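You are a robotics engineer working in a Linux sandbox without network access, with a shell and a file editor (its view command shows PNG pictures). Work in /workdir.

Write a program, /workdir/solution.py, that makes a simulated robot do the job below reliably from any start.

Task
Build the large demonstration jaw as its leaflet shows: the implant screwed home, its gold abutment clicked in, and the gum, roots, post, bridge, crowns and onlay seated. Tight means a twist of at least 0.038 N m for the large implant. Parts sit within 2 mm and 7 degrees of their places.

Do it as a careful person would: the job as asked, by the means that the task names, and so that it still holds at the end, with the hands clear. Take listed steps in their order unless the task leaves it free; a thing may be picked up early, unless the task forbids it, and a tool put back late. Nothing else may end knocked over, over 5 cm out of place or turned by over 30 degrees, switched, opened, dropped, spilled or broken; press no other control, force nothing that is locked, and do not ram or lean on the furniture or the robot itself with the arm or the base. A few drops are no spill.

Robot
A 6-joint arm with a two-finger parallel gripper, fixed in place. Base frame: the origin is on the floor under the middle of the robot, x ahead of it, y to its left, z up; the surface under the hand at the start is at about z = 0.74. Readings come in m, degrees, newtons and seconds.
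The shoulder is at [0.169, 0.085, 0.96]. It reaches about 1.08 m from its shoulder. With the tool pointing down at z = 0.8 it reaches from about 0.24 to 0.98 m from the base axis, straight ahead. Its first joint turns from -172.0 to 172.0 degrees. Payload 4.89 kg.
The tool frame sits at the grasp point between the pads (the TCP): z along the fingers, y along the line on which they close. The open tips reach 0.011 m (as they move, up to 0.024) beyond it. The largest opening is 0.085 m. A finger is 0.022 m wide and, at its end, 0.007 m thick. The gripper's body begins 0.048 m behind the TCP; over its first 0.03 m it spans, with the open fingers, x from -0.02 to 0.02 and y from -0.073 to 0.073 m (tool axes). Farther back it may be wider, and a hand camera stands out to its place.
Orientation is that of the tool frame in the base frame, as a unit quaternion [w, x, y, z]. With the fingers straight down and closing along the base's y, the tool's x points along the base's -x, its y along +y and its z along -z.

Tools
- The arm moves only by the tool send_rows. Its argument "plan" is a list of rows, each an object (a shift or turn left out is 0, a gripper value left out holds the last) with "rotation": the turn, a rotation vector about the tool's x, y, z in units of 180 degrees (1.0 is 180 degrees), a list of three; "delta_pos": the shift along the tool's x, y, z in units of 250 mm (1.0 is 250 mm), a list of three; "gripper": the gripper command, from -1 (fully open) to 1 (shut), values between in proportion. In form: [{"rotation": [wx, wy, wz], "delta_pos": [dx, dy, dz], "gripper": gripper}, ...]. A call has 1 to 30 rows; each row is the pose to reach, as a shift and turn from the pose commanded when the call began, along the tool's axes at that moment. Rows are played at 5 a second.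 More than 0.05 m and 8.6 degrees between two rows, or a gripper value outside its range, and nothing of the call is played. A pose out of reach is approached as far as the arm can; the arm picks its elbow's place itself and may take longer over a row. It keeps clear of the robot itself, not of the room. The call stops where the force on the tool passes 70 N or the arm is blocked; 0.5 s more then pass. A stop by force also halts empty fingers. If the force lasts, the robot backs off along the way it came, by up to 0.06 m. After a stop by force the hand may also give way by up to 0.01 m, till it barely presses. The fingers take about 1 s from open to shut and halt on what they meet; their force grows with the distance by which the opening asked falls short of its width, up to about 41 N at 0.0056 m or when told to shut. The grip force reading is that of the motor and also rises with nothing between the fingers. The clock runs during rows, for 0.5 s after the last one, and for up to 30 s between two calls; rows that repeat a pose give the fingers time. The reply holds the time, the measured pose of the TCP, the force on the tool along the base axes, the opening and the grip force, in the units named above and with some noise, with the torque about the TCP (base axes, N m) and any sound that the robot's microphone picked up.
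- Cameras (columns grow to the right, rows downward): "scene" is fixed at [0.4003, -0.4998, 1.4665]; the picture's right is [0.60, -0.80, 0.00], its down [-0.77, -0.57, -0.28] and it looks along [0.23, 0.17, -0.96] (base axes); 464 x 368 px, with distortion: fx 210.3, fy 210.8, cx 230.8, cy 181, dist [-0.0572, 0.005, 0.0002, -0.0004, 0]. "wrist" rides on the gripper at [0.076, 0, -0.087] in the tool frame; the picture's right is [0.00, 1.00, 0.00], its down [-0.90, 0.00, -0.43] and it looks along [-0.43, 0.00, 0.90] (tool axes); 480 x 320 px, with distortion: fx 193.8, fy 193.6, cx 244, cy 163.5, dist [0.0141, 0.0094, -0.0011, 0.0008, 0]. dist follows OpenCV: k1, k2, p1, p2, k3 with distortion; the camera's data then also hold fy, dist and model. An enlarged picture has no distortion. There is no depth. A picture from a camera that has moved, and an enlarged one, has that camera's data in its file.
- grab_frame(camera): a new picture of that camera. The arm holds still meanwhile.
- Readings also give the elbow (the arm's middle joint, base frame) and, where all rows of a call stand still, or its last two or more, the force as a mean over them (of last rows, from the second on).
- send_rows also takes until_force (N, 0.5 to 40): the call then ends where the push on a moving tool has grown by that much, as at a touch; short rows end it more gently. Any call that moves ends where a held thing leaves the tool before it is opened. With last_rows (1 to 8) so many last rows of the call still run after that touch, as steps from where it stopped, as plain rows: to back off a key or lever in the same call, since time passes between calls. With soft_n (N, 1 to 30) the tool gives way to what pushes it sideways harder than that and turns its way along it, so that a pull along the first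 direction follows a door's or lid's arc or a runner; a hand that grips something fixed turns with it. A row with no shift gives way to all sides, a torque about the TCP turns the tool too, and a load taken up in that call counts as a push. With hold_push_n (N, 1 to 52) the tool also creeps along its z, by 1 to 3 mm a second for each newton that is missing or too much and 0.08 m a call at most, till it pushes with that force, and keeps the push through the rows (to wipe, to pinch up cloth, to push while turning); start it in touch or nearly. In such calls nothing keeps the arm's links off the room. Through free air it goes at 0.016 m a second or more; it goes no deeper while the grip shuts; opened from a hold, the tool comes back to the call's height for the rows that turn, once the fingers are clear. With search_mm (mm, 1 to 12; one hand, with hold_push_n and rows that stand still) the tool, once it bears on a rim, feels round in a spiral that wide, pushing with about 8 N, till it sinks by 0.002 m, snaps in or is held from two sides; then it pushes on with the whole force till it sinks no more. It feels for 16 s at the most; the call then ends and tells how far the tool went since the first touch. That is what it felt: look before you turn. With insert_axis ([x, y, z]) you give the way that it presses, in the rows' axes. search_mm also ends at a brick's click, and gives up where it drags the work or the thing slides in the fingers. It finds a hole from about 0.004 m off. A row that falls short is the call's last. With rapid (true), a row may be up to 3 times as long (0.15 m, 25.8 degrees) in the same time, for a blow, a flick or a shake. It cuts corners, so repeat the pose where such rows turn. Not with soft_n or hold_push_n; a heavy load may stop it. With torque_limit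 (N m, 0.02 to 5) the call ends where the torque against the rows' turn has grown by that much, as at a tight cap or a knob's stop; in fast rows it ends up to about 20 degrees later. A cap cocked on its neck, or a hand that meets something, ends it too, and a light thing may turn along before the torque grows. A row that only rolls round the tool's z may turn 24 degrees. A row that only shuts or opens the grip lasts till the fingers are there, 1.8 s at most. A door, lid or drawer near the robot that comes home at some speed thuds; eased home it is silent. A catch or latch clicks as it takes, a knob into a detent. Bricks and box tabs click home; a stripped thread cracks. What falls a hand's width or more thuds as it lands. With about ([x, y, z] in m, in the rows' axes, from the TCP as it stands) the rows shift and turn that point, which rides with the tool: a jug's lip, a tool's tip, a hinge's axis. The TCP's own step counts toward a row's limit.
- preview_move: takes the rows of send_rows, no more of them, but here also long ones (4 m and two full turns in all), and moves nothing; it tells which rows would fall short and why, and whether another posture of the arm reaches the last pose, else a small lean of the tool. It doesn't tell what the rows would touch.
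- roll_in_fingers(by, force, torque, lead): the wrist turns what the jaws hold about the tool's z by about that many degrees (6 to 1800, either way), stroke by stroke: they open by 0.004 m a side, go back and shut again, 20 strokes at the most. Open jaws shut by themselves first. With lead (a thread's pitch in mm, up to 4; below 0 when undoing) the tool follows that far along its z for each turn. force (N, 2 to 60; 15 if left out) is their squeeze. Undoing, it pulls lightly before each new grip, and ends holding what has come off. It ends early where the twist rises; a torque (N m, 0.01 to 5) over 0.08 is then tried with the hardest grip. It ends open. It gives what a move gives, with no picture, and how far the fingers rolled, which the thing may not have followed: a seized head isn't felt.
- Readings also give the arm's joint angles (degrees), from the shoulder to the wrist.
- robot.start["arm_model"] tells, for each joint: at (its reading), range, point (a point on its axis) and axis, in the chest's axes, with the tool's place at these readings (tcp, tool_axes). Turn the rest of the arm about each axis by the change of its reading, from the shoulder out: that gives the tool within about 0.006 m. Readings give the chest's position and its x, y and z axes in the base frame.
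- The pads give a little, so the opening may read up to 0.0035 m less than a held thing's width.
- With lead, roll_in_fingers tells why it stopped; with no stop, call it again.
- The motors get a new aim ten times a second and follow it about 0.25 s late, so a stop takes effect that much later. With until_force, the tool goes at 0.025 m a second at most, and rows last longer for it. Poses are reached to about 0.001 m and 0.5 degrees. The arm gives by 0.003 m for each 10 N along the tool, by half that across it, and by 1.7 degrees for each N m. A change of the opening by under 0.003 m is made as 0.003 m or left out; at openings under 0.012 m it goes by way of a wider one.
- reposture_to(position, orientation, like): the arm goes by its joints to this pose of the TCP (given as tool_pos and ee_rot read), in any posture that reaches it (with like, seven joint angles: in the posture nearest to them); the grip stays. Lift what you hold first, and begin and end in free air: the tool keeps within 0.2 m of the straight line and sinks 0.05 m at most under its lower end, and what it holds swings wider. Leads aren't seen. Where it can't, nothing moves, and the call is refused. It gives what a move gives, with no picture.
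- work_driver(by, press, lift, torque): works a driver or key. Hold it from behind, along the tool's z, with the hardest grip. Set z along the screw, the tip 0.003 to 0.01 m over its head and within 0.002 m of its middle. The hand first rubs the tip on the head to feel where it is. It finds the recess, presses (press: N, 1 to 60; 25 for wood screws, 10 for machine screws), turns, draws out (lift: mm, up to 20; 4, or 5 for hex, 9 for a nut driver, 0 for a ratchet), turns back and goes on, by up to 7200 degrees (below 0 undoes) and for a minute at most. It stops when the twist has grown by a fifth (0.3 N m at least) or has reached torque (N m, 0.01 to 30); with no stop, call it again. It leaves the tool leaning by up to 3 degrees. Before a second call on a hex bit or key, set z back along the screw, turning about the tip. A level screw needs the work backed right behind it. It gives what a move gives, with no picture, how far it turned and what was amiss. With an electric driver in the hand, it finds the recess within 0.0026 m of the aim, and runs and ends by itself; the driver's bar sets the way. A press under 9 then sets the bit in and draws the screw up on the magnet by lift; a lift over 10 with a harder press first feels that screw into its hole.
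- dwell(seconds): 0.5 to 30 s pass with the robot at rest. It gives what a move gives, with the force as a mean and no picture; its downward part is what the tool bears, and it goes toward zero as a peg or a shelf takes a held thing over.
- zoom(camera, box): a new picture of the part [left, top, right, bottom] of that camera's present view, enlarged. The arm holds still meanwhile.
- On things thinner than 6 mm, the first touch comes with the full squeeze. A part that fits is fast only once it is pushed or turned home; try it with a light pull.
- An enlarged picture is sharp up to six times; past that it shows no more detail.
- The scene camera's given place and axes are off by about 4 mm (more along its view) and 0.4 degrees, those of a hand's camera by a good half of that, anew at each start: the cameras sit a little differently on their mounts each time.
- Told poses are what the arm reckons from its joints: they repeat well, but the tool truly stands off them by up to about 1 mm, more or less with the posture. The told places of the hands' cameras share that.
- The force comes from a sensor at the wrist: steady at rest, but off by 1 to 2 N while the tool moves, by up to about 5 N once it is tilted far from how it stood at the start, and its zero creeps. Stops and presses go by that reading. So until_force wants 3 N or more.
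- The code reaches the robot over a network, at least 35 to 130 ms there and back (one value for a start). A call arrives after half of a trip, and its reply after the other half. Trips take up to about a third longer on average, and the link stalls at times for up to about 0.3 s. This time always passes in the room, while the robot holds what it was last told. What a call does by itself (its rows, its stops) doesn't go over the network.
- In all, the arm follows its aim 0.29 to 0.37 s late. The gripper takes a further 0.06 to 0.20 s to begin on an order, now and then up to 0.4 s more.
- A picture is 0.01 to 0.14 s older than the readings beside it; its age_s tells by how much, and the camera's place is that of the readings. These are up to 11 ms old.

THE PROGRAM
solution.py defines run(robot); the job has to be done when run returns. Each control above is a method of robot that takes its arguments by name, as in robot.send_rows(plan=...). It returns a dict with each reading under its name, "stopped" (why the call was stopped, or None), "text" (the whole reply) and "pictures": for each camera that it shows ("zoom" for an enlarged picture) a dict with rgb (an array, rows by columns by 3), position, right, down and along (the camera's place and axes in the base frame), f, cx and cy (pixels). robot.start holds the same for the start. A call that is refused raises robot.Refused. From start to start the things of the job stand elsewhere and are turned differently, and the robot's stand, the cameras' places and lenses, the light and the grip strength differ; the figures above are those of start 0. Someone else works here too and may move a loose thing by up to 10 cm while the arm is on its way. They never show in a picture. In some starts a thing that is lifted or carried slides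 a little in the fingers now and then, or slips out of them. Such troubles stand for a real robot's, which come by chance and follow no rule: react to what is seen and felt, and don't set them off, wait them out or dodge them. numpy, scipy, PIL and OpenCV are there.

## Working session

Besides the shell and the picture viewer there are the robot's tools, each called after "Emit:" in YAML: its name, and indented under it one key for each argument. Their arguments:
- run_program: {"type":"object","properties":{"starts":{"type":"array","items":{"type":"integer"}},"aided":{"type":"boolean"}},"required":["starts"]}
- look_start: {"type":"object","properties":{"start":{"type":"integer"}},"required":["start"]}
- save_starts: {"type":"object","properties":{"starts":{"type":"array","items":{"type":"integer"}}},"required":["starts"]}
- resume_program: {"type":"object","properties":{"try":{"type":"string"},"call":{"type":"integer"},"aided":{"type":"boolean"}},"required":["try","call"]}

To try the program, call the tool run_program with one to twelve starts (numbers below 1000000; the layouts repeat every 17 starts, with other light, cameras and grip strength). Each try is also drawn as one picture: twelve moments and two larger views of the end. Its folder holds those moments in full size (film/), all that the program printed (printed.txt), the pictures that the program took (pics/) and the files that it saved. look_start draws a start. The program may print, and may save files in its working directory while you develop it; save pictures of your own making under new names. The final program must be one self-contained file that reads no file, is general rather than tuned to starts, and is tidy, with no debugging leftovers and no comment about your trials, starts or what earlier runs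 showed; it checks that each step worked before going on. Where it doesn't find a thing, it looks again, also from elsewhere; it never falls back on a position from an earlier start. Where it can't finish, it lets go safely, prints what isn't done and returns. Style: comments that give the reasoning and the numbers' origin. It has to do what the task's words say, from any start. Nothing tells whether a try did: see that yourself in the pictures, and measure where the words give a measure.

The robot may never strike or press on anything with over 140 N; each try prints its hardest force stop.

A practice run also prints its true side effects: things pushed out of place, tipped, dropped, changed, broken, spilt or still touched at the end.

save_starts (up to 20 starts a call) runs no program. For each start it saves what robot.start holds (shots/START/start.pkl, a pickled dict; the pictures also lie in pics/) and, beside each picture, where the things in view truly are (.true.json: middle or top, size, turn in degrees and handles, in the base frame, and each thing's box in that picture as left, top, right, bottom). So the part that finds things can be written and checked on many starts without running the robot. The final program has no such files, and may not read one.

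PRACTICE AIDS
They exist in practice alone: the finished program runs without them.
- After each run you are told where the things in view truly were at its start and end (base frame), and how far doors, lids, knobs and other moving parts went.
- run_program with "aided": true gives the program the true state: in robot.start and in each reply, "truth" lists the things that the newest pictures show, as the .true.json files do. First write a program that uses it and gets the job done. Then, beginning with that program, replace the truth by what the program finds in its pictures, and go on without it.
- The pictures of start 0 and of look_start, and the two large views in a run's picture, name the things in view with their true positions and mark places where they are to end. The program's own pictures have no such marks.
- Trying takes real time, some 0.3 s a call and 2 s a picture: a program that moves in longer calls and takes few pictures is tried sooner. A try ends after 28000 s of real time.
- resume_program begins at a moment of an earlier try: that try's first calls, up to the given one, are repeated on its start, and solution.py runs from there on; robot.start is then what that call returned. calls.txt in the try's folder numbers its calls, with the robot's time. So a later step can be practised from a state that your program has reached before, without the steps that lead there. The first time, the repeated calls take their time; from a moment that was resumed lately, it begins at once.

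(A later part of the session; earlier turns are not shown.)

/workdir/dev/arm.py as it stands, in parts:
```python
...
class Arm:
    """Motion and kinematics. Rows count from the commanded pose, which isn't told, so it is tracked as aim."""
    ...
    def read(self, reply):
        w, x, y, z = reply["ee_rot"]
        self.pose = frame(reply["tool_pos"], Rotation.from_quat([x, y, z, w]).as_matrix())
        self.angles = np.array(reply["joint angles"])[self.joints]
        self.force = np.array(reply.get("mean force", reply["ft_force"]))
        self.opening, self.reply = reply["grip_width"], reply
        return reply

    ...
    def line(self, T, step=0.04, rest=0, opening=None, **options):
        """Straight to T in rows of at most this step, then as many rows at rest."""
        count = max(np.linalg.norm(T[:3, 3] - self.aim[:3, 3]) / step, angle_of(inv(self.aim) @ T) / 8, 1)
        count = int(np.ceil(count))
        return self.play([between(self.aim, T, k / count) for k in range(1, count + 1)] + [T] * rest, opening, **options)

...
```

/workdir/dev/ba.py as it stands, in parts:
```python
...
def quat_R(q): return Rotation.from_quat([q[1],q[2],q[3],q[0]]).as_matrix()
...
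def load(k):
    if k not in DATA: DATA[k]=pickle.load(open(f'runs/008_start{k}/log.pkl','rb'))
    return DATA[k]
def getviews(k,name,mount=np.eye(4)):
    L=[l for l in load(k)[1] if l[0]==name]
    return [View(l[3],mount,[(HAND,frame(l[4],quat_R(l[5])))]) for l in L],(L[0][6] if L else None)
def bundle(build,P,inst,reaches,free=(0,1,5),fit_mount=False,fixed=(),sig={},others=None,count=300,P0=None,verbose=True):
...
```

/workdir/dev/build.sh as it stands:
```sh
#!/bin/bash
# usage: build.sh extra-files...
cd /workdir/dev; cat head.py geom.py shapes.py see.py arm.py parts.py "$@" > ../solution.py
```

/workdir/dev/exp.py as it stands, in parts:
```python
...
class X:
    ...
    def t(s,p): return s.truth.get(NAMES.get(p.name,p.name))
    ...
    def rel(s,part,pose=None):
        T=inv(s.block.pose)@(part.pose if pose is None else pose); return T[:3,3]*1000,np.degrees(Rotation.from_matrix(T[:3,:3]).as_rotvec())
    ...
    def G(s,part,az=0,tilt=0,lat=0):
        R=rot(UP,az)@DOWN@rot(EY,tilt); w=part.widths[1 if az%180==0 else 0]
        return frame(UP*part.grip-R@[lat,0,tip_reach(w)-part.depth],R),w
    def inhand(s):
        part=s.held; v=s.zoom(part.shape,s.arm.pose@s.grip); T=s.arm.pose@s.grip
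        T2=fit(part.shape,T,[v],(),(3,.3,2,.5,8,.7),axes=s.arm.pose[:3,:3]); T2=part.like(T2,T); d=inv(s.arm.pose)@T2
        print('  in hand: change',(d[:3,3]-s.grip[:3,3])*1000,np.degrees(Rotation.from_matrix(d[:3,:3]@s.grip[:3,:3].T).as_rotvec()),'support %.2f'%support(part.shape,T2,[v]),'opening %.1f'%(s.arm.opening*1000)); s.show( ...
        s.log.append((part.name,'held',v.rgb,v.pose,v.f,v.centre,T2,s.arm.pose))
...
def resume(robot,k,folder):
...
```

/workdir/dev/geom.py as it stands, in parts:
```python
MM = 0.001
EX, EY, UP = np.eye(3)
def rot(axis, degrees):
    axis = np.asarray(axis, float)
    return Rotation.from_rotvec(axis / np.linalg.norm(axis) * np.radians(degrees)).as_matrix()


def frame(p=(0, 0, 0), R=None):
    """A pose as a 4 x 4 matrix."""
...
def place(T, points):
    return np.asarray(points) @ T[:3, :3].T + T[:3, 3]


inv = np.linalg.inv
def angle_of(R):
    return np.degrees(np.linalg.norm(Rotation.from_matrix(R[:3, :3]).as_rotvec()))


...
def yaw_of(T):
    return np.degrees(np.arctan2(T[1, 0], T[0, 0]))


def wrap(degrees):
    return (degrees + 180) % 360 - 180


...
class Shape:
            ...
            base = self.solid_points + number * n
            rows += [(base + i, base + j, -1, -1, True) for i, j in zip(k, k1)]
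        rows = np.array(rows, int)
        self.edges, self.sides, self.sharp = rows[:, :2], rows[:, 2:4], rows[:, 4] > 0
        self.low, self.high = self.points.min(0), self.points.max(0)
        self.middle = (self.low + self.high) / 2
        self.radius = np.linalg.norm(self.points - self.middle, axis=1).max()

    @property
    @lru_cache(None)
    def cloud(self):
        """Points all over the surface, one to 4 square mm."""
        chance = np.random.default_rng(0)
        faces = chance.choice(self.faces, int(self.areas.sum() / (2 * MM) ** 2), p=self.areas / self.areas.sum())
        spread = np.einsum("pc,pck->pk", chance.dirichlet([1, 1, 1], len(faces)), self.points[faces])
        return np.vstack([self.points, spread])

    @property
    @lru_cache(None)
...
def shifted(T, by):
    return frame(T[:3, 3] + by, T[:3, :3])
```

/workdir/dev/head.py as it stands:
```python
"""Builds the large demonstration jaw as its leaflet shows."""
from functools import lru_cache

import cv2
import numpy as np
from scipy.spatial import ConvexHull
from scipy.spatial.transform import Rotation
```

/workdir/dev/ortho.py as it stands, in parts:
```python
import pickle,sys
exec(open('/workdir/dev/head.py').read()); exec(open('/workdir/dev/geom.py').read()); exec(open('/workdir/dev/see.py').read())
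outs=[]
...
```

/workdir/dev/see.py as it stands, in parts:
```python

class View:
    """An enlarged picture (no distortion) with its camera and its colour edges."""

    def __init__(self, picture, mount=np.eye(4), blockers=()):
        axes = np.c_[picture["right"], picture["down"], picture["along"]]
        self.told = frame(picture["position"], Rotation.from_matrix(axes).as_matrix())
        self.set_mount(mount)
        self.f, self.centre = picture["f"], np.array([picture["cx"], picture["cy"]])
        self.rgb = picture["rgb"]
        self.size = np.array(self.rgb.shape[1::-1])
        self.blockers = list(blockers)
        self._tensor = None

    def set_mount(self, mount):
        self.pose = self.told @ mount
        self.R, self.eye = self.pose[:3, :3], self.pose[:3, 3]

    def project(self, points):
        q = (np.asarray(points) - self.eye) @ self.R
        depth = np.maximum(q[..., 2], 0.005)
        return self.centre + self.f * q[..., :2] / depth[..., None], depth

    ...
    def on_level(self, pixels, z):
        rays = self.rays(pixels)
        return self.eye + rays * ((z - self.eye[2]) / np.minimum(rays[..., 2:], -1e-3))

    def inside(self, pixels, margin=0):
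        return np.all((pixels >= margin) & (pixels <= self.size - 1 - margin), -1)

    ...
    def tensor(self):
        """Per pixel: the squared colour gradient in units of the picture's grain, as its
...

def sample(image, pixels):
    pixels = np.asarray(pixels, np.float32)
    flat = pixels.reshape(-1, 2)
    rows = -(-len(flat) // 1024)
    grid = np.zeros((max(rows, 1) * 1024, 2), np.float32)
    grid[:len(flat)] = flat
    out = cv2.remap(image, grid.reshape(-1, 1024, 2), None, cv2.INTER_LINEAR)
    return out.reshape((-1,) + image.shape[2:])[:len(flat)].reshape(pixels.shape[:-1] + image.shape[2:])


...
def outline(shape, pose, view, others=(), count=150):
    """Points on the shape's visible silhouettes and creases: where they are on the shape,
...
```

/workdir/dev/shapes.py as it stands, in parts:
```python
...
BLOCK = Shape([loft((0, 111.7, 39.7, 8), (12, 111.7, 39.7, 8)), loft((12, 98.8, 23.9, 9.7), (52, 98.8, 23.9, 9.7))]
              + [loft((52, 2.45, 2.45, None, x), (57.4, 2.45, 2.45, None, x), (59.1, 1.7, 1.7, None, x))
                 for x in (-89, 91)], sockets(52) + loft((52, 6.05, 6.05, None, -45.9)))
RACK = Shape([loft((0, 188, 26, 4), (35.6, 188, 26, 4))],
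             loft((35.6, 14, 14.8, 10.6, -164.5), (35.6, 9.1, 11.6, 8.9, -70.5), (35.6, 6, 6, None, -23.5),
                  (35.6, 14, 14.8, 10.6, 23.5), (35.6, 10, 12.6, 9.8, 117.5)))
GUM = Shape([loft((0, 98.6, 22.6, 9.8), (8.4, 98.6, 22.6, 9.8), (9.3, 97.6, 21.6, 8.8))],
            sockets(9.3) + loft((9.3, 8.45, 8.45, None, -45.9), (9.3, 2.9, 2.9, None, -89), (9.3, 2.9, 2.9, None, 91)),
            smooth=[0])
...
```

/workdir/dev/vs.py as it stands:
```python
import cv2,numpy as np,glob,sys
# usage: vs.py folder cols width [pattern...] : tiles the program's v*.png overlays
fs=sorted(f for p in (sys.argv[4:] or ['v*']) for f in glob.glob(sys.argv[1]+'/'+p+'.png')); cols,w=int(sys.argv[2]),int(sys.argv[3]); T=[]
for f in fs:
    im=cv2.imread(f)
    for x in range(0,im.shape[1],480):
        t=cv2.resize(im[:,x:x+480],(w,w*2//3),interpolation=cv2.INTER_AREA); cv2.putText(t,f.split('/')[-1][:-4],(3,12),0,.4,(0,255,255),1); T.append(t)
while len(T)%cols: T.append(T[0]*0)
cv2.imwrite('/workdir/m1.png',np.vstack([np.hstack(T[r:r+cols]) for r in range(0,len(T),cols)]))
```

```bash
cd /workdir; grep -v settle runs/018_start1/printed.txt | head -52 | cut -c1-260 | sed 's/the force on the tool changed.*tool got/TOUCH/'; python3 dev/vs.py runs/018_start1 7 270
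```

```text
start keys ['stopped', 'text', 'time_s', 'tool_pos', 'ee_rot', 'ft_force', 'moment', 'grip_width', 'finger_force', 'joint angles', 'elbow', 'chest position', 'chest axes', '5.24 times; it has an f, cx and cy of its own', 'truth', 'pictures', 'arm_model']
drilled molar seen [68.57 -0.01 21.2 ] [ 0.23 -0.14  1.46] support 0.73
post seen [-75.36 -96.15  23.17] [ 0.02  0.32 -4.09] support 0.73
  in rack [-117.33    0.46   23.17]
  down None [0.16 0.07 0.24]
  grip 12.3 of 12.8 38.2 [ 0.26  0.24 -0.1 ]
  lift None
  in hand: change [ 0.33 -0.8   0.19] [-0.12 -0.    0.05] support 0.78 opening 12.3
  in hand: change [ 0.36 -0.22 -0.54] [ 0.05 -0.14  0.  ] support 0.78 opening 12.3
  off [-0.3  -0.24 18.72] 0.3280254261731252
  put stopped in row 9: TOUCH [-0.71  0.06  0.62] [0.  0.2 0.1] 
   []
post seen [-70.46  -0.5   54.13] [-0.4   1.27  0.67] support 0.72
   {'name': 'core post', 'centre': [0.616, -0.305, 0.807], 'size': [0.01, 0.014, 0.026], 'yaw': -86.0, 'tilt': 1, 'foot_top_z': [0.794, 0.821]}
abutment seen [ 112.07 -110.95   28.44] [ 0.06 -0.14 -3.9 ] support 0.83
  in rack [70.68 -0.01 28.44]
  down None [-0.02 -0.22 -0.43]
  grip 10.4 of 10.8 38.0 [ 0.27  0.68 -0.07]
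  lift None
  in hand: change [-0.22 -0.44  0.81] [-0.15 -0.65  0.  ] support 0.76 opening 10.4
  in hand: change [ 0.07 -0.33  0.18] [-0.12  0.45 -0.  ] support 0.86 opening 10.4
  off [ 0.55 -0.59 19.45] 0.26330177002040295
  put stopped in row 7: TOUCH [-0.45  0.31  5.55] [ 0.4 -0.4 -0.3] 
   []
  push 8 True [-46.37  -0.72  63.95] [-0.39  0.25  0.09] [ 0.6  0.1 -0.5] []
  push 12 True [-46.17   0.03  60.24] [ 0.17 -0.01  0.09] [-0.6  0.2  1.4] []
  push 16 True [-46.21  -0.37  58.94] [ 0.33 -0.02  0.09] [-0.9  0.8 -0.3] ['heard: snap']
[-0.9  1.1 -1.2]
  in hand: change [ 0.22 -0.07 -0.5 ] [-0.   -0.41  0.  ] support 0.92 opening 10.4
abutment seen [-46.17   0.48  59.92] [-0.16 -0.11  0.05] support 0.83
   {'name': 'implant abutment', 'centre': [0.619, -0.329, 0.81], 'size': [0.015, 0.015, 0.022], 'yaw': -86.0, 'tilt': 0, 'foot_top_z': [0.799, 0.821]}
bridge seen [-223.1   -26.24   -0.  ] [-0.    0.   18.24] support 0.69
  down None [ 0.22  0.03 -0.06]
  grip 30.8 of 33.4 37.7 [-0.09 -0.45  0.07]
  lift None
  in hand: change [ 0.97 -0.23 -0.23] [-0.02  1.1  -0.03] support 0.36 opening 30.8
  in hand: change [-0.37 -0.69  0.34] [-0.04 -0.5  -1.12] support 0.53 opening 30.8
  off [ 0.3   0.21 19.39] 0.07964438047551915
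  put stopped in row 9: TOUCH [0.06 0.65 0.09] [ 0.9 -0.2  0.4] 
   []
bridge seen [ 9.25  0.56 66.78] [-1.33  0.36 -0.75] support 0.73
   {'name': 'large bridge', 'centre': [0.623, -0.385, 0.82], 'size': [0.085, 0.033, 0.026], 'yaw': -86.0, 'tilt': 0, 'foot_top_z': [0.807, 0.833]}
pointed crown seen [   5.81 -166.4     0.  ] [ 0.   -0.   25.68] support 0.75
  down None [ 0.18 -0.17 -0.29]
  grip 24.9 of 27.0 38.2 [-0.03 -0.29  0.06]
  lift None
  in hand: change [ 0.26 -0.69  1.81] [0.15 2.99 0.19] support 0.32 opening 24.9
  in hand: change [-0.79 -0.57  0.63] [0.03 0.58 0.3 ] support 0.60 opening 24.9
  off [ 0.13  0.12 18.94] 0.21278037795205795
  put None [ 0.18  0.01 -2.47] [-0.3  0.9  4.6] 
   []
pointed crown seen [-70.45   0.2   67.71] [-0.48 -2.16  1.27] support 0.72
```

View /workdir/m1.png

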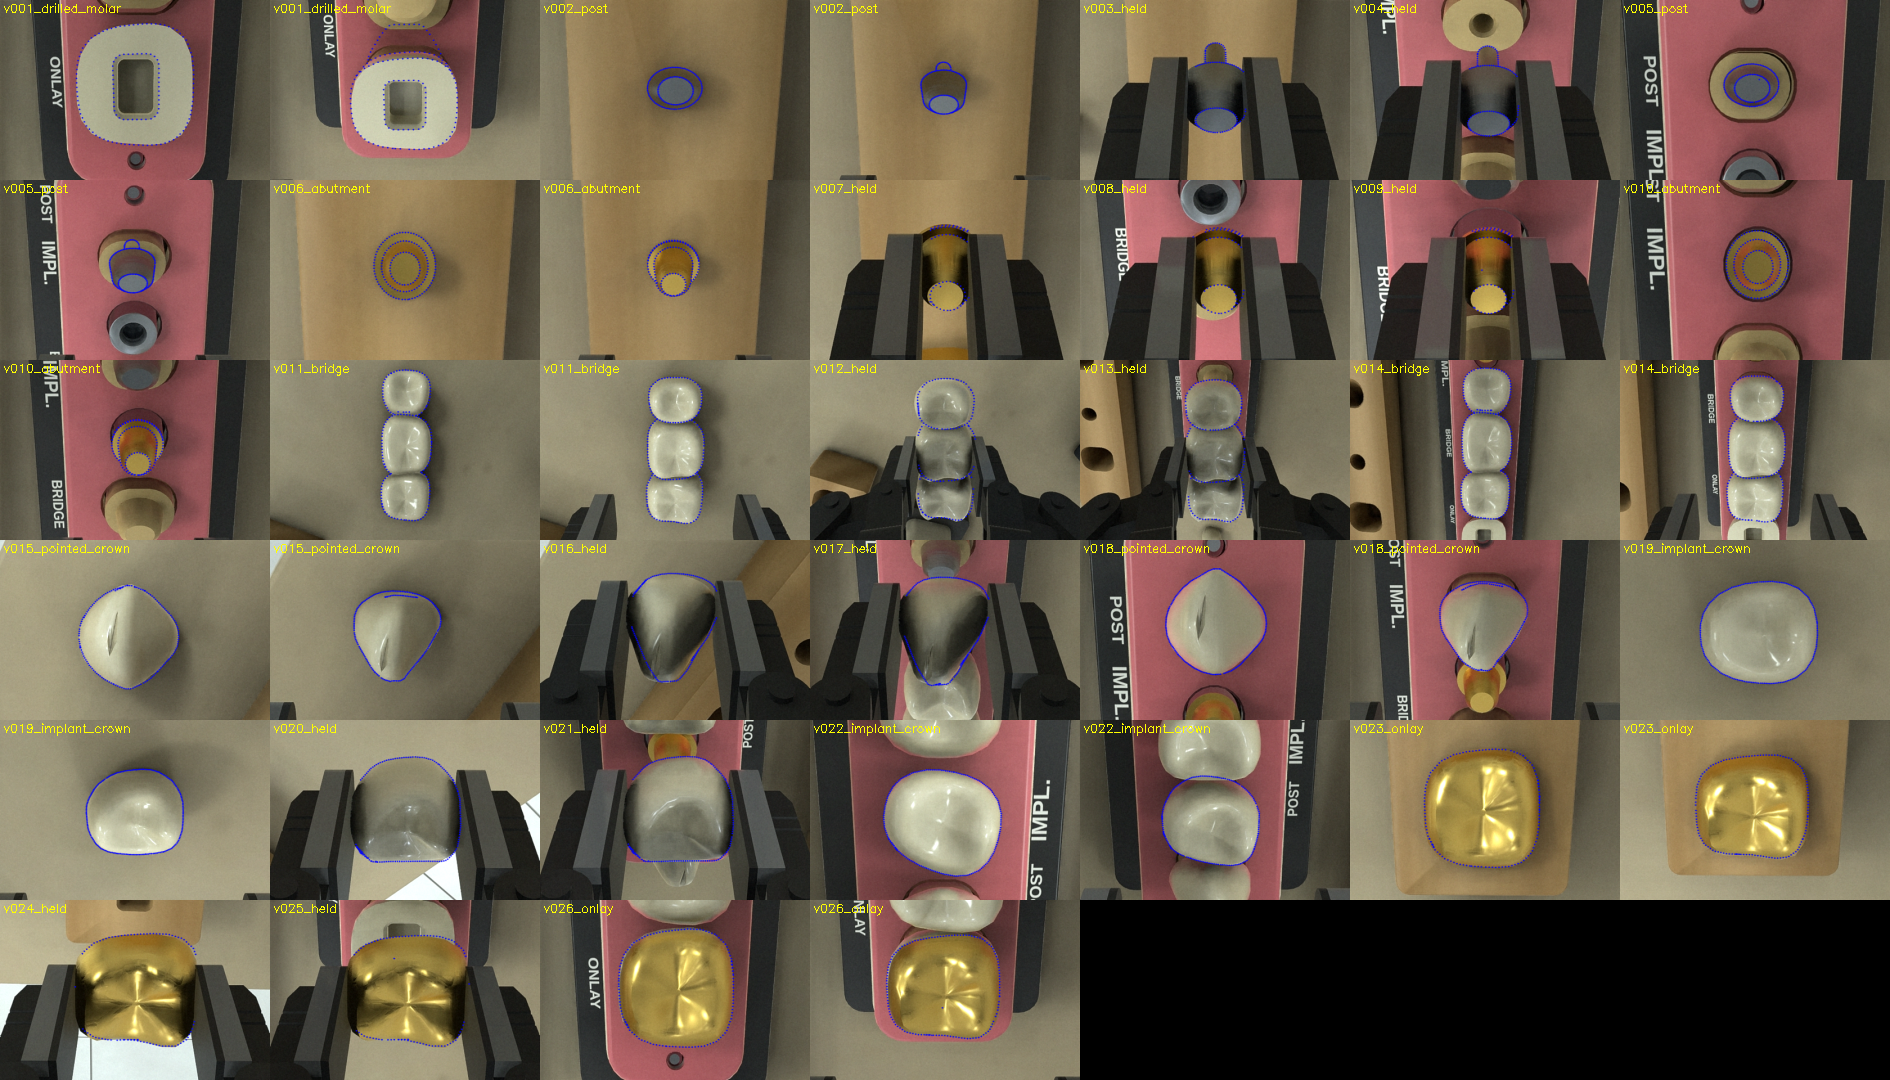

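```bash
cd /workdir
sed -n '/^27[6-9] /p;/^28[0-6] /p' runs/018_start1/calls.txt; cat > dev/e1.py <<'E'
def run(robot):
    s=resume(robot,1,'018_start1'); a=s.arm
    p=s.held=s.P['implant crown']; target=s.block.pose@p.seat
    s.grip=inv(min((s.G(p,az)[0] for az in (0,180)),key=lambda G:angle_of(inv(target@G)@a.pose))); s.inhand()
    print(*s.rel(p,a.pose@s.grip),'tool',*s.rel(p,a.pose))
    for k in range(12):
        a.line(shifted(a.aim,-UP*.002),rest=1); r=a.read(robot.dwell(seconds=1))
        print(*s.rel(p,a.pose@s.grip),s.block.pose[:3,:3].T@a.force,s.block.pose[:3,:3].T@r['moment'])
        if k in (3,6,9): s.inhand()
        if a.force[2]>12: break
    s.inhand()
E
dev/build.sh exp.py e1.py
```

```text
276 470.8 s send_rows
277 470.9 s zoom
278 477.7 s send_rows
279 479.4 s send_rows
280 479.6 s zoom
281 480.7 s send_rows
282 482.1 s send_rows
283 483.5 s send_rows
284 485.2 s send_rows
285 486.6 s send_rows
286 487.5 s send_rows
```

Emit:
resume_program:
  try: "018_start1"
  call: 282
  aided: true

```text
start 1: the program ran to its end; ended at 499 s after 15 calls; force stops 0; side effects: dj crown implant is still touched; picture: runs/019_start1/film.png
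truly, at the start (base frame, m): demonstration jaw block middle [0.622, -0.376, 0.769], turned -86.0 degrees; gum strip middle [0.728, -0.429, 0.745], turned -91.0 degrees; hollow canine root middle [0.498, -0.189, 0.763], turned 23.0 degrees; premolar root middle [0.457, -0.476, 0.769], turned -151.0 degrees; molar root middle [0.46, -0.275, 0.769], turned 153.0 degrees; drilled molar middle [0.748, -0.19, 0.769], turned 82.0 degrees; core post middle [0.52, -0.308, 0.776], turned -90.0 degrees; molar onlay middle [0.519, -0.59, 0.779], turned -90.0 degrees; large bridge middle [0.578, -0.156, 0.753], turned -67.0 degrees; large pointed crown middle [0.457, -0.393, 0.756], turned -59.0 degrees; large implant crown middle [0.635, -0.59, 0.753], turned 47.0 degrees; large implant middle [0.76, -0.276, 0.747], turned 92.0 degrees; implant abutment middle [0.52, -0.496, 0.779], turned -90.0 degrees; root rack middle [0.52, -0.425, 0.758], turned -90.0 degrees; address label middle [0.722, -0.095, 0.815], turned -90.0 degrees; label feeder middle [0.756, -0.095, 0.777], turned -90.0 degrees
truly, at the end (base frame, m): demonstration jaw block middle [0.622, -0.375, 0.769], turned -86.0 degrees; gum strip middle [0.623, -0.376, 0.797], turned -86.0 degrees; drilled molar middle [0.627, -0.443, 0.79], turned -86.0 degrees; molar onlay middle [0.52, -0.59, 0.779], turned -90.0 degrees; large bridge middle [0.623, -0.385, 0.82], turned -86.0 degrees; large pointed crown middle [0.618, -0.304, 0.822], turned -84.0 degrees; large implant crown middle [0.618, -0.333, 0.834], turned -86.0 degrees; large implant middle [0.619, -0.329, 0.786], turned -163.0 degrees; implant abutment middle [0.619, -0.329, 0.81], turned -86.0 degrees; root rack middle [0.52, -0.425, 0.758], turned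 -90.0 degrees; address label middle [0.722, -0.095, 0.815], turned -90.0 degrees; label feeder middle [0.756, -0.095, 0.777], turned -90.0 degrees; blue mailer right inner wall middle [0.58, -0.037, 0.741], turned to 0.0 degrees (shut 90.0, open 0.0); demonstration jaw leaflet middle [0.98, -0.401, 0.873], turned -81.0 degrees
truly, parts that move: blue mailer right outer wall turns from 90 (shut) to 0 (open) degrees: -0 at the start, -0 to -0 on the way, -0 at the end; blue mailer right back ear turns from 90 (shut) to 0 (open) degrees: 0 at the start, 0 to 0 on the way, 0 at the end; blue mailer right inner wall turns from 90 (shut) to 0 (open) degrees: 0 at the start, 0 to 0 on the way, 0 at the end
start keys ['stopped', 'text', 'time_s', 'tool_pos', 'ee_rot', 'ft_force', 'moment', 'grip_width', 'finger_force', 'joint angles', 'elbow', "joints allow a turn about the tool's z of", 'chest position', 'chest axes', 'truth', 'pictures', 'arm_model']
      settle [-0.76 -1.84 -0.15]
  in hand: change [-0.09 -0.72  1.49] [ 0.02  1.2  -0.16] support 0.78 opening 26.8
[-44.05  -1.12  85.32] [ 0.14 -1.39 -0.12] tool [-44.06  -1.91 114.55] [-179.87    0.43   -0.3 ]
[-45.63  -0.14  83.47] [ 0.33 -1.38 -0.17] [-0.13  0.13  0.76] [-0.02  0.    0.  ]
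[-45.62  -0.04  81.47] [ 0.33 -1.38 -0.17] [-0.4  -0.27  0.28] [ 0.03 -0.03  0.01]
[-45.64  -0.24  80.27] [ 0.33 -1.38 -0.17] [-0.24  0.4   2.4 ] [-0.01 -0.06  0.  ]
[-45.53  -0.15  80.27] [ 0.33 -1.38 -0.17] [-0.88 -0.25  7.27] [-0.04 -0.01  0.01]
      settle [-0.89 -1.5  -0.43]
  in hand: change [ 0.14 -0.13 -0.6 ] [ 0.03 -1.95 -0.26] support 0.82 opening 26.8
[-45.21   0.21  80.77] [0.46 0.65 0.1 ] [-1.3  -1.05 11.4 ] [-0.06  0.01  0.01]
[-44.99   0.23  80.58] [0.53 0.41 0.1 ] [ 0.07 -0.96 15.19] [ 0.01 -0.    0.  ]
      settle [-0.8  -1.27 -0.28]
  in hand: change [-0.27 -0.05 -0.32] [-0.01 -2.02 -0.12] support 0.83 opening 26.8
```

```bash
cd /workdir; cat > /tmp/c.py <<'E'
exec(open('dev/ba.py').read()); exec(open('dev/arm.py').read()); np.set_printoptions(precision=2,suppress=True,linewidth=200)
N=frame([.076,0,-.087],Rotation.from_matrix(np.c_[[0,1,0],[-.903,0,-.43],[-.43,0,.903]]).as_matrix())
def d(C): return (C[:3,3]-N[:3,3])*1000,np.degrees(Rotation.from_matrix(C[:3,:3]@N[:3,:3].T).as_rotvec())
for k in (1,5):
    class R: start=pickle.load(open(f'shots/{k}/start.pkl','rb'))
    print('start',*d(inv(Arm(R).pose)@View(R.start['pictures']['wrist']).told))
    for pic,pose in pickle.load(open(f'data/survey{k}.pkl','rb'))['views'][::2]: print(*d(inv(pose)@View(pic).told))
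L=load(5)[1]
for l in L[:14]: print(l[0],l[1],*d(inv(frame(l[4],quat_R(l[5])))@View(l[3]).told))
E
python3 /tmp/c.py; python3 dev/vs.py runs/019_start1 3 560
```

```text
start [-0.8 -0.9 -0.1] [ 0.08 -0.03  0.07]
[-0.44 -1.11  0.1 ] [ 0.03 -0.01 -0.01]
[-0.45 -0.84 -0.11] [ 0.12  0.   -0.01]
[-0.55 -0.85 -0.11] [ 0.14  0.02 -0.01]
[-0.46 -0.72  0.2 ] [0.03 0.01 0.  ]
[-0.46 -0.82  0.2 ] [ 0.05 -0.   -0.02]
[-0.55 -0.92  0.2 ] [ 0.02 -0.01 -0.01]
[-0.35 -0.83  0.19] [ 0.12  0.01 -0.02]
[-0.36 -0.73  0.29] [ 0.12 -0.    0.  ]
[-0.35 -0.83  0.29] [ 0.12  0.01 -0.  ]
start [-0.7 -0.5  0.2] [ 0.02 -0.03 -0.  ]
[-0.73 -0.69 -0.  ] [-0.    0.03 -0.08]
[-0.62 -0.52  0.  ] [ 0.06  0.   -0.06]
[-0.59 -0.22  0.  ] [ 0.06 -0.   -0.05]
[-0.91 -0.44  0.2 ] [ 0.01  0.08 -0.06]
[-0.56 -0.84  0.15] [-0.09 -0.06 -0.05]
[-0.56 -0.84  0.05] [-0.08 -0.06 -0.06]
[-0.33 -0.61 -0.09] [ 0.09 -0.11 -0.02]
[-0.58 -0.3   0.06] [ 0.07 -0.04  0.02]
[-0.6  -0.5   0.16] [ 0.05 -0.06 -0.  ]
demonstration jaw block -95.0 [-1.14  0.44  0.13] [0.03 0.   0.  ]
demonstration jaw block -95.0 [-0.98  0.18 -0.11] [ 0.01  0.03 -0.05]
demonstration jaw block -95.0 [-0.36  0.53  0.06] [-0.07 -0.07 -0.  ]
demonstration jaw block -95.0 [-1.   -0.    0.22] [-0.1  -0.02 -0.04]
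demonstration jaw block -95.0 [-0.54  0.54  0.29] [-0.01 -0.05 -0.01]
demonstration jaw block -5.0 [-0.43 -0.62 -0.02] [-0.04  0.02 -0.03]
demonstration jaw block -5.0 [-0.64 -0.47 -0.04] [0.04 0.   0.05]
demonstration jaw block -5.0 [-0.73 -0.18 -0.29] [ 0.05  0.03 -0.  ]
demonstration jaw block -5.0 [-0.64 -0.83  0.15] [-0.03 -0.02  0.01]
demonstration jaw block -5.0 [-0.87 -0.49  0.25] [ 0.05 -0.02 -0.03]
demonstration jaw block 85.0 [ 0.15 -0.18 -0.29] [ 0.02 -0.03  0.02]
demonstration jaw block 85.0 [ 0.38 -0.04 -0.19] [0.1  0.02 0.05]
demonstration jaw block 85.0 [ 0.06 -0.26  0.1 ] [ 0.    0.05 -0.08]
demonstration jaw block 85.0 [ 0.12 -0.48  0.21] [-0.02 -0.07  0.06]
```

View /workdir/m1.png

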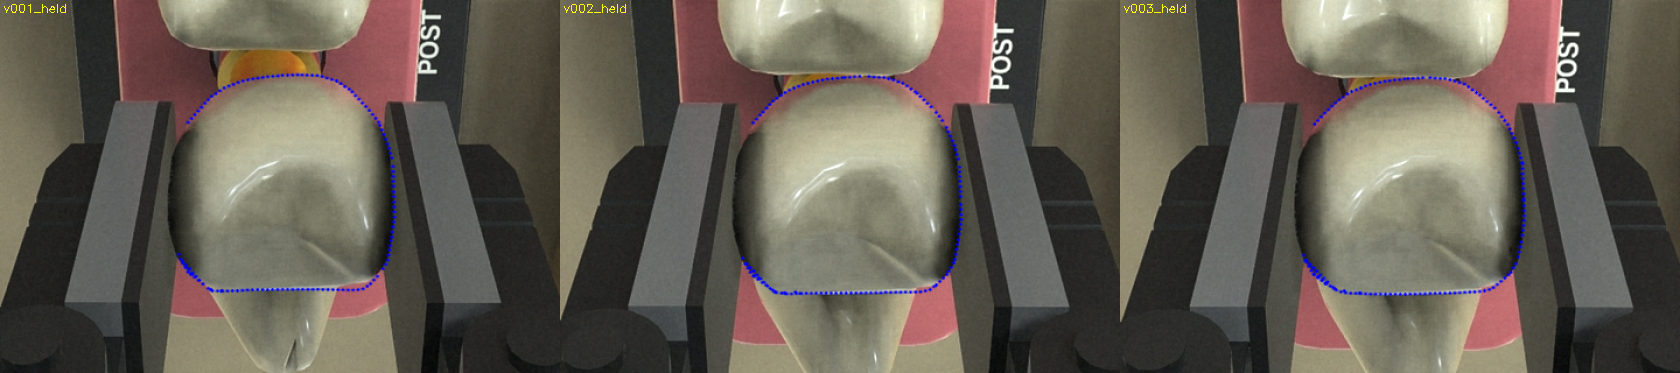

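```bash
cd /workdir
python3 - <<'E'
s=open('/workdir/dev/see.py').read()
old=s[s.index('class View:'):s.index('        self.f, self.centre')]
new='''def camera_pose(picture):
    axes = np.c_[picture["right"], picture["down"], picture["along"]]
    return frame(picture["position"], Rotation.from_matrix(axes).as_matrix())


class View:
    """An enlarged picture (no distortion) with its camera and its colour edges. The camera truly stands
    off its told pose by the mount; blockers are bodies that may hide things."""

    def __init__(self, picture, told=None, mount=np.eye(4), blockers=()):
        self.told = camera_pose(picture) if told is None else told
        self.set_mount(mount)
'''
s=s.replace(old,new); open('/workdir/dev/see.py','w').write(s)
s=open('/workdir/dev/ba.py').read()
s=s.replace("View(l[3],mount,","View(l[3],None,mount,"); open('/workdir/dev/ba.py','w').write(s)
E
cat > dev/off.py <<'E'
import pickle,sys,time
for f in ('head','geom','shapes','see','arm','parts'): exec(open(f'/workdir/dev/{f}.py').read())
np.set_printoptions(precision=2,suppress=True,linewidth=200)
NAMES={'implant':'large implant','gum':'gum strip','canine root':'hollow canine root','post':'core post','abutment':'implant abutment','bridge':'large bridge','pointed crown':'large pointed crown','implant crown':'large implant crown','onlay':'molar onlay','block':'demonstration jaw block','rack':'root rack'}
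def survey(k):
    L=pickle.load(open(f'/workdir/data/survey{k}.pkl','rb'))
    return [View(p) for p,_ in L['views']],L['truth'],View(L['scene'])
def tpose(t,z=.7405): return frame([t['centre'][0],t['centre'][1],z],rot(UP,t['yaw']))
def sheet(ims,cols,out='/workdir/m1.png'):
    ims=list(ims)
    while len(ims)%cols: ims.append(ims[0]*0)
    cv2.imwrite(out,np.vstack([np.hstack(ims[r:r+cols]) for r in range(0,len(ims),cols)])[...,::-1])
E
cat > /tmp/c.py <<'E'
exec(open('dev/off.py').read())
ims=[]
for k,i in ((0,7),(11,12),(11,15),(13,8),(5,14),(3,14),(7,3),(16,15)):
    V,T,_=survey(k); B=tpose(T['demonstration jaw block'])
    def tint(rgb):
        l=np.log(cv2.GaussianBlur(rgb.astype(np.float32),(0,0),1.5)+4); return np.dstack([l[...,0]-l[...,2],l[...,1]-(l[...,0]+l[...,2])/2,l.mean(2)])
    g=place(B,np.array([[x,y,0] for x in np.arange(-.2,.2,.01) for y in np.arange(-.17,.17,.01)]))
    S=np.vstack([sample(tint(v.rgb),v.project(g)[0][v.inside(v.project(g)[0])]) for v in V]); m=np.median(S,0); print(k,m,np.median(np.abs(S-m),0))
    v=V[i]; t=tint(v.rgb)-m
    ims+=[v.rgb,np.clip(128+t*[500,1200,0],0,255).astype(np.uint8)[...,[0,1,2]],np.dstack([np.clip(np.sqrt(v.tensor[...,2])*25,0,255).astype(np.uint8)]*3)]
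sheet([cv2.resize(i,(320,213),interpolation=cv2.INTER_AREA) for i in ims],6)
E
python3 /tmp/c.py
```

```text
0 [0.37 0.06 4.56] [0.04 0.01 0.15]
11 [0.24 0.06 4.3 ] [0.03 0.01 0.16]
11 [0.24 0.06 4.3 ] [0.03 0.01 0.16]
13 [0.32 0.08 4.45] [0.03 0.01 0.15]
5 [0.44 0.05 4.4 ] [0.03 0.01 0.15]
3 [0.37 0.04 4.46] [0.03 0.01 0.13]
7 [0.41 0.03 4.33] [0.02 0.01 0.12]
16 [0.28 0.06 4.35] [0.04 0.01 0.15]
```

View /workdir/m1.png

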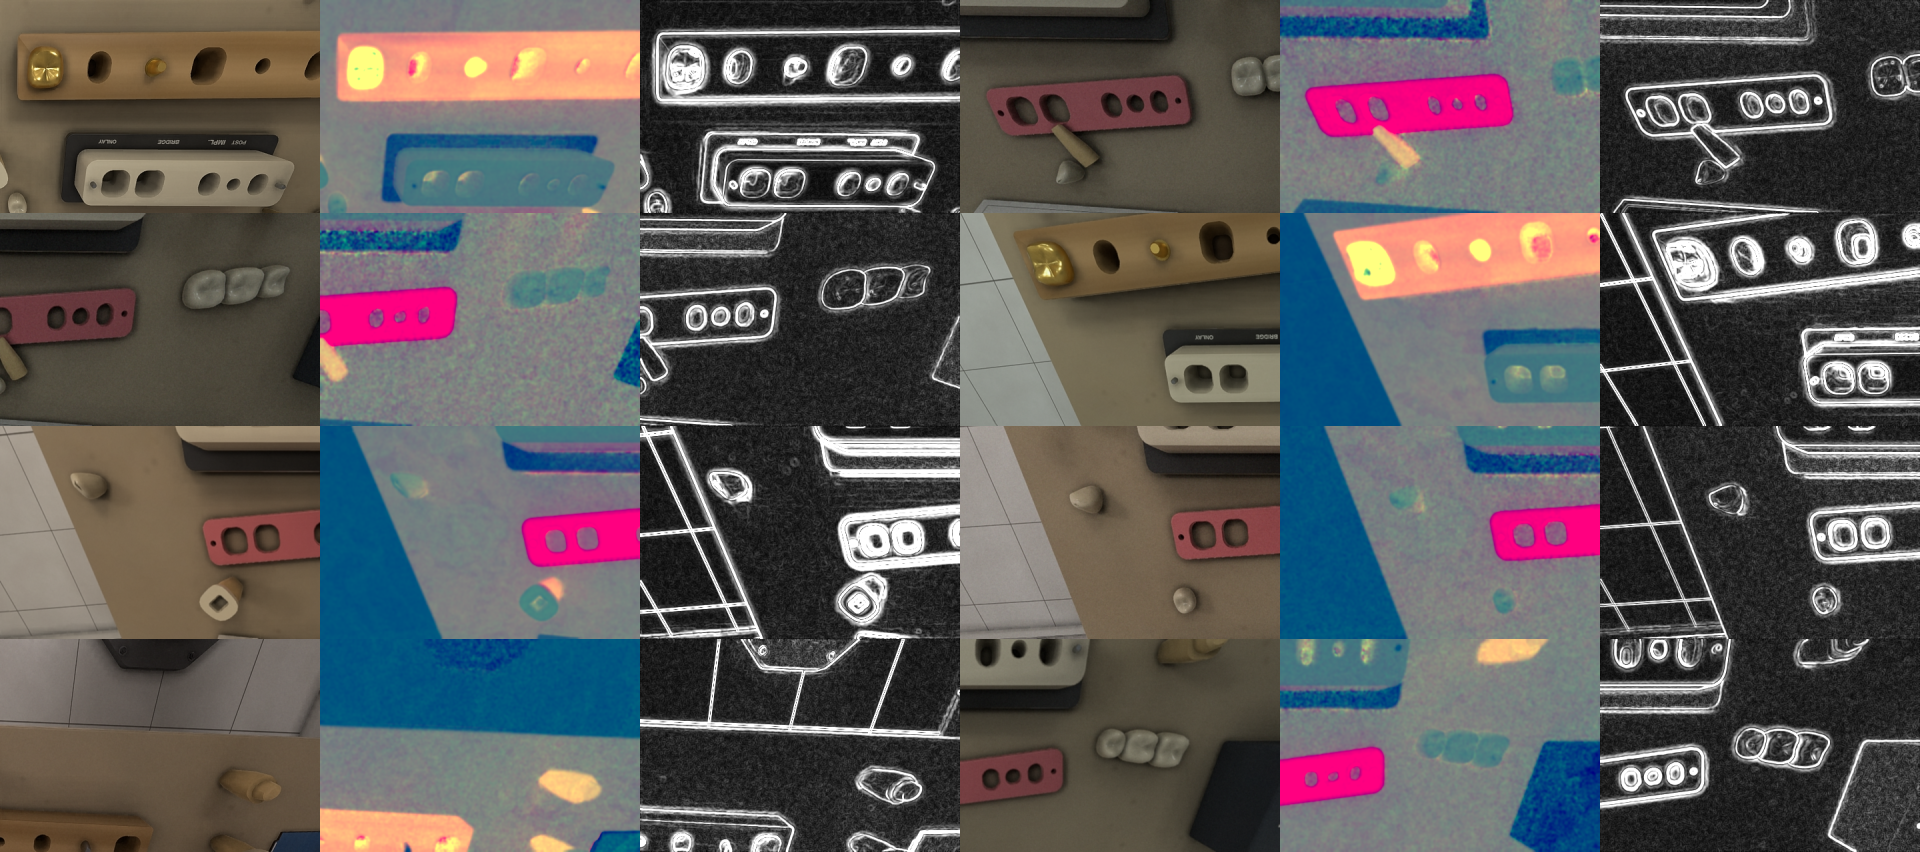

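```bash
cd /workdir; python3 - <<'E'
s=open('dev/see.py').read()
old=s[s.index('    @property\n    def tensor'):s.index('def sample(')]
new='''    @cached_property
    def tensor(self):
        return edge_tensor(self.rgb)

    @cached_property
    def tint(self):
        """Per pixel: how yellow and how green it is, as log ratios that shade doesn't change."""
        r, g, b = cv2.split(np.log(cv2.GaussianBlur(self.rgb.astype(np.float32), (0, 0), 1.5) + 4))
        return np.dstack([r - b, g - (r + b) / 2])


def edge_tensor(rgb, valid=slice(None)):
    """Per pixel: the squared colour gradient in units of the picture's grain, as its doubled-angle
    vector and its size. Soft shadows are filtered out."""
    r, g, b = cv2.split(rgb.astype(np.float32))
    light = cv2.GaussianBlur((r + g + b) / 3, (0, 0), 8) + 40
    total = 0
    for channel in ((r + g + b) / 3, r - g, (r + g) / 2 - b):
        channel = (cv2.GaussianBlur(channel, (0, 0), 1.0) - 0.7 * cv2.GaussianBlur(channel, (0, 0), 4)) / light
        gx, gy = cv2.Sobel(channel, -1, 1, 0) / 8, cv2.Sobel(channel, -1, 0, 1) / 8
        grain = max(np.percentile((gx * gx + gy * gy)[valid], 40) * 2, 0.0012 ** 2)
        total = total + np.dstack([gx * gx - gy * gy, 2 * gx * gy, gx * gx + gy * gy]) / np.float32(grain)
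    return total


def directions(tensor, blur):
    """The edges' doubled-angle vectors, all clear ones of about the same length, blurred by so many pixels."""
    return cv2.GaussianBlur(tensor[..., :2] / (tensor[..., 2:] + 5 ** 2), (0, 0), blur)


'''
s=s.replace(old,new).replace("        self._tensor = None\n","")
open('dev/see.py','w').write(s)
s=open('dev/head.py').read().replace("import lru_cache","import cached_property, lru_cache"); open('dev/head.py','w').write(s)
s=open('dev/geom.py').read().replace("    @property\n    @lru_cache(None)\n","    @cached_property\n"); open('dev/geom.py','w').write(s)
E
cat > dev/find.py <<'E'


def find_bar(shape, views, centre, span, cell=2 * MM):
    """Likely poses of the block, the rack or the gum within the span around a point of the table, best first.
    The pictures are redrawn as from straight above at the level of its upper face, where that face has its
    true form, and that form is tried at every place and heading."""
    level = shape.points[-1, 2]  # the last points are a rim's
    steps = np.arange(-span, span, cell)
    grid = centre + np.dstack([*np.meshgrid(steps, steps), np.full((len(steps),) * 2, level)])
    edges, seen = 0, 0
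    for view in views:
        pixels = view.project(grid)[0]
        valid = view.inside(pixels, 4)
        if valid.sum() > 500:
            size = view.f * cell / (view.eye[2] - centre[2])
            picture = sample(cv2.GaussianBlur(view.rgb, (0, 0), 0.4 * size), np.clip(pixels, 0, view.size - 1))
            edges, seen = edges + directions(edge_tensor(picture, valid), 0.5) * valid[..., None], seen + valid
    if not np.any(seen):
        return []
    edges = cv2.split((edges / np.maximum(seen, 1)[..., None]).astype(np.float32))
    above = View({"rgb": np.zeros((3000, 3000, 0)), "f": 1e5, "cx": 1500, "cy": 1500}, frame([0, 0, 15], rot(EX, 180)))
    points, _, normals = outline(shape, np.eye(4), above, count=500)
    top = np.abs(points[:, 2] - level) < 1.5 * MM
    points, normals = points[top, :2] @ [1, 1j], normals[top] @ [1, -1j]
    half, peaks = int(shape.radius / cell) + 2, []
    for heading in np.arange(0, 2 * np.pi, 2.5 * cell / shape.radius):
        turn = np.exp(1j * heading)
        stencil = np.zeros((2 * half + 1,) * 2, complex)
        at = np.round(points * turn / cell)
        np.add.at(stencil, (at.imag.astype(int) + half, at.real.astype(int) + half), (normals * turn) ** 2 / len(points))
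        score = sum(cv2.filter2D(edge, -1, part.astype(np.float32), borderType=cv2.BORDER_CONSTANT)
                    for edge, part in zip(edges, (stencil.real, stencil.imag)))
        row, column = np.unravel_index(score.argmax(), score.shape)
        peaks.append((score.max(), frame(grid[row, column] - UP * level, rot(UP, np.degrees(heading)))))
    return distinct(peaks, shape, 4)


def distinct(scored, shape, count):
    """The best of these (score, pose) that differ by over 8 mm somewhere on the shape."""
    kept = []
    for score, pose in sorted(scored, key=lambda entry: -entry[0]):
        if len(kept) < count and all(distance(shape, pose, other) > 0.008 for _, other in kept):
            kept.append((score, pose))
    return kept


def distance(shape, a, b):
    return np.linalg.norm(place(a - b, shape.points), axis=1).max()
E
sed -i "s/'see','arm','parts')/'see','find','arm','parts')/" dev/off.py; sed -i 's/see.py arm.py/see.py find.py arm.py/' dev/build.sh
cat > /tmp/c.py <<'E'
exec(open('dev/off.py').read())
for k in range(17):
    V,T,sc=survey(k); B=tpose(T['demonstration jaw block']); out=f'{k:2d}'; t0=time.time()
    for n,S in (('block',BLOCK),('rack',RACK),('gum',GUM)):
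        t=tpose(T[NAMES[n]]); c=sc.on_level(sc.centre,.74)
        for views,cen,span,cell in (([sc],c,.8,.003),(V,B[:3,3],.34,.002)):
            C=find_bar(S,views,cen,span,cell)
            ok=[np.linalg.norm((p[:2,3]-t[:2,3]))<.02 for _,p in C]; fl=[abs(wrap(yaw_of(p)-yaw_of(t)))<10 for _,p in C]
            out+=f' |{n[0]} '+' '.join(f"{s:.2f}{'*' if a and b else '~' if a else ' '}" for (s,_),a,b in zip(C[:3],ok,fl))
    print(out,'%.0fs'%(time.time()-t0),flush=True)
E
python3 /tmp/c.py
```

```text
 0 |b 0.88* 0.76* 0.64  |b 0.57* 0.41* 0.39  |r 0.86* 0.72~ 0.53~ |r 0.78* 0.60~ 0.54* |g 0.85* 0.69* 0.68  |g 0.94* 0.67* 0.62* 13s
 1 |b 0.76* 0.64  0.59  |b 0.55* 0.55  0.50  |r 0.80* 0.72~ 0.57* |r 0.78* 0.63* 0.61~ |g 0.84* 0.63* 0.55~ |g 0.93* 0.72* 0.62~ 12s
 2 |b 0.85* 0.73  0.69* |b 0.58* 0.45  0.43  |r 0.84* 0.69~ 0.68* |r 0.82* 0.69~ 0.57* |g 0.78* 0.63  0.58* |g 0.84* 0.62* 0.59~ 12s
 3 |b 0.84* 0.83* 0.72  |b 0.55* 0.52  0.49  |r 0.87* 0.73* 0.72~ |r 0.78* 0.62~ 0.52* |g 0.80* 0.60* 0.60  |g 0.92* 0.67* 0.61~ 12s
 4 |b 0.82* 0.73* 0.65  |b 0.60* 0.56  0.55  |r 0.84* 0.79* 0.75~ |r 0.83* 0.65~ 0.55* |g 0.81* 0.59~ 0.57* |g 0.95* 0.70* 0.64~ 12s
 5 |b 0.85* 0.79  0.66  |b 0.64* 0.53  0.51  |r 0.83* 0.74~ 0.58* |r 0.83* 0.64~ 0.55* |g 0.83* 0.59~ 0.56* |g 0.94* 0.70* 0.63* 12s
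 6 |b 0.84* 0.69  0.67  |b 0.52* 0.42  0.41  |r 0.85* 0.75~ 0.63~ |r 0.77* 0.71~ 0.58* |g 0.82* 0.59* 0.59~ |g 0.83* 0.62* 0.60~ 12s
 7 |b 0.85* 0.69* 0.68  |b 0.56* 0.48  0.47  |r 0.89* 0.77~ 0.51* |r 0.71* 0.68~ 0.52* |g 0.84* 0.62~ 0.60* |g 0.87* 0.61* 0.59* 12s
 8 |b 0.77* 0.67  0.54  |b 0.59* 0.46  0.44  |r 0.72* 0.61~ 0.51  |r 0.77* 0.64~ 0.51* |g 0.80* 0.56~ 0.54* |g 0.91* 0.65* 0.61* 12s
 9 |b 0.67* 0.60  0.58* |b 0.53* 0.46  0.44  |r 0.74* 0.66  0.58~ |r 0.78* 0.63~ 0.49* |g 0.68* 0.56* 0.56~ |g 0.89* 0.65* 0.59~ 12s
10 |b 0.70* 0.68  0.64  |b 0.60* 0.47  0.44  |r 0.78* 0.64  0.52* |r 0.83* 0.68~ 0.60* |g 0.85* 0.59~ 0.53~ |g 0.95* 0.68* 0.64* 12s
11 |b 0.89* 0.69  0.66  |b 0.54* 0.43  0.41  |r 0.86* 0.76~ 0.63~ |r 0.71* 0.58~ 0.52* |g 0.82* 0.65* 0.57~ |g 0.85* 0.60* 0.55~ 12s
12 |b 0.85* 0.74  0.65  |b 0.61* 0.43* 0.43  |r 0.82* 0.75~ 0.60~ |r 0.80* 0.70~ 0.54* |g 0.83* 0.62  0.58~ |g 0.90* 0.63* 0.61* 12s
13 |b 0.83* 0.72  0.63  |b 0.62* 0.49  0.46  |r 0.76* 0.67~ 0.52  |r 0.85* 0.68~ 0.63* |g 0.82* 0.73* 0.61* |g 0.92* 0.73* 0.63~ 12s
14 |b 0.84* 0.68  0.67  |b 0.64* 0.48  0.48  |r 0.87* 0.78~ 0.73~ |r 0.86* 0.68~ 0.54* |g 0.83* 0.60~ 0.59  |g 0.94* 0.68* 0.61~ 12s
15 |b 0.89* 0.71  0.70  |b 0.64* 0.53  0.51  |r 0.88* 0.82~ 0.70~ |r 0.84* 0.67~ 0.57* |g 0.84* 0.70  0.62  |g 0.90* 0.65* 0.60~ 12s
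16 |b 0.72* 0.63  0.63  |b 0.58* 0.44  0.44  |r 0.71* 0.62~ 0.48~ |r 0.80* 0.67~ 0.52* |g 0.72* 0.69* 0.55* |g 0.87* 0.69* 0.61~ 13s
```

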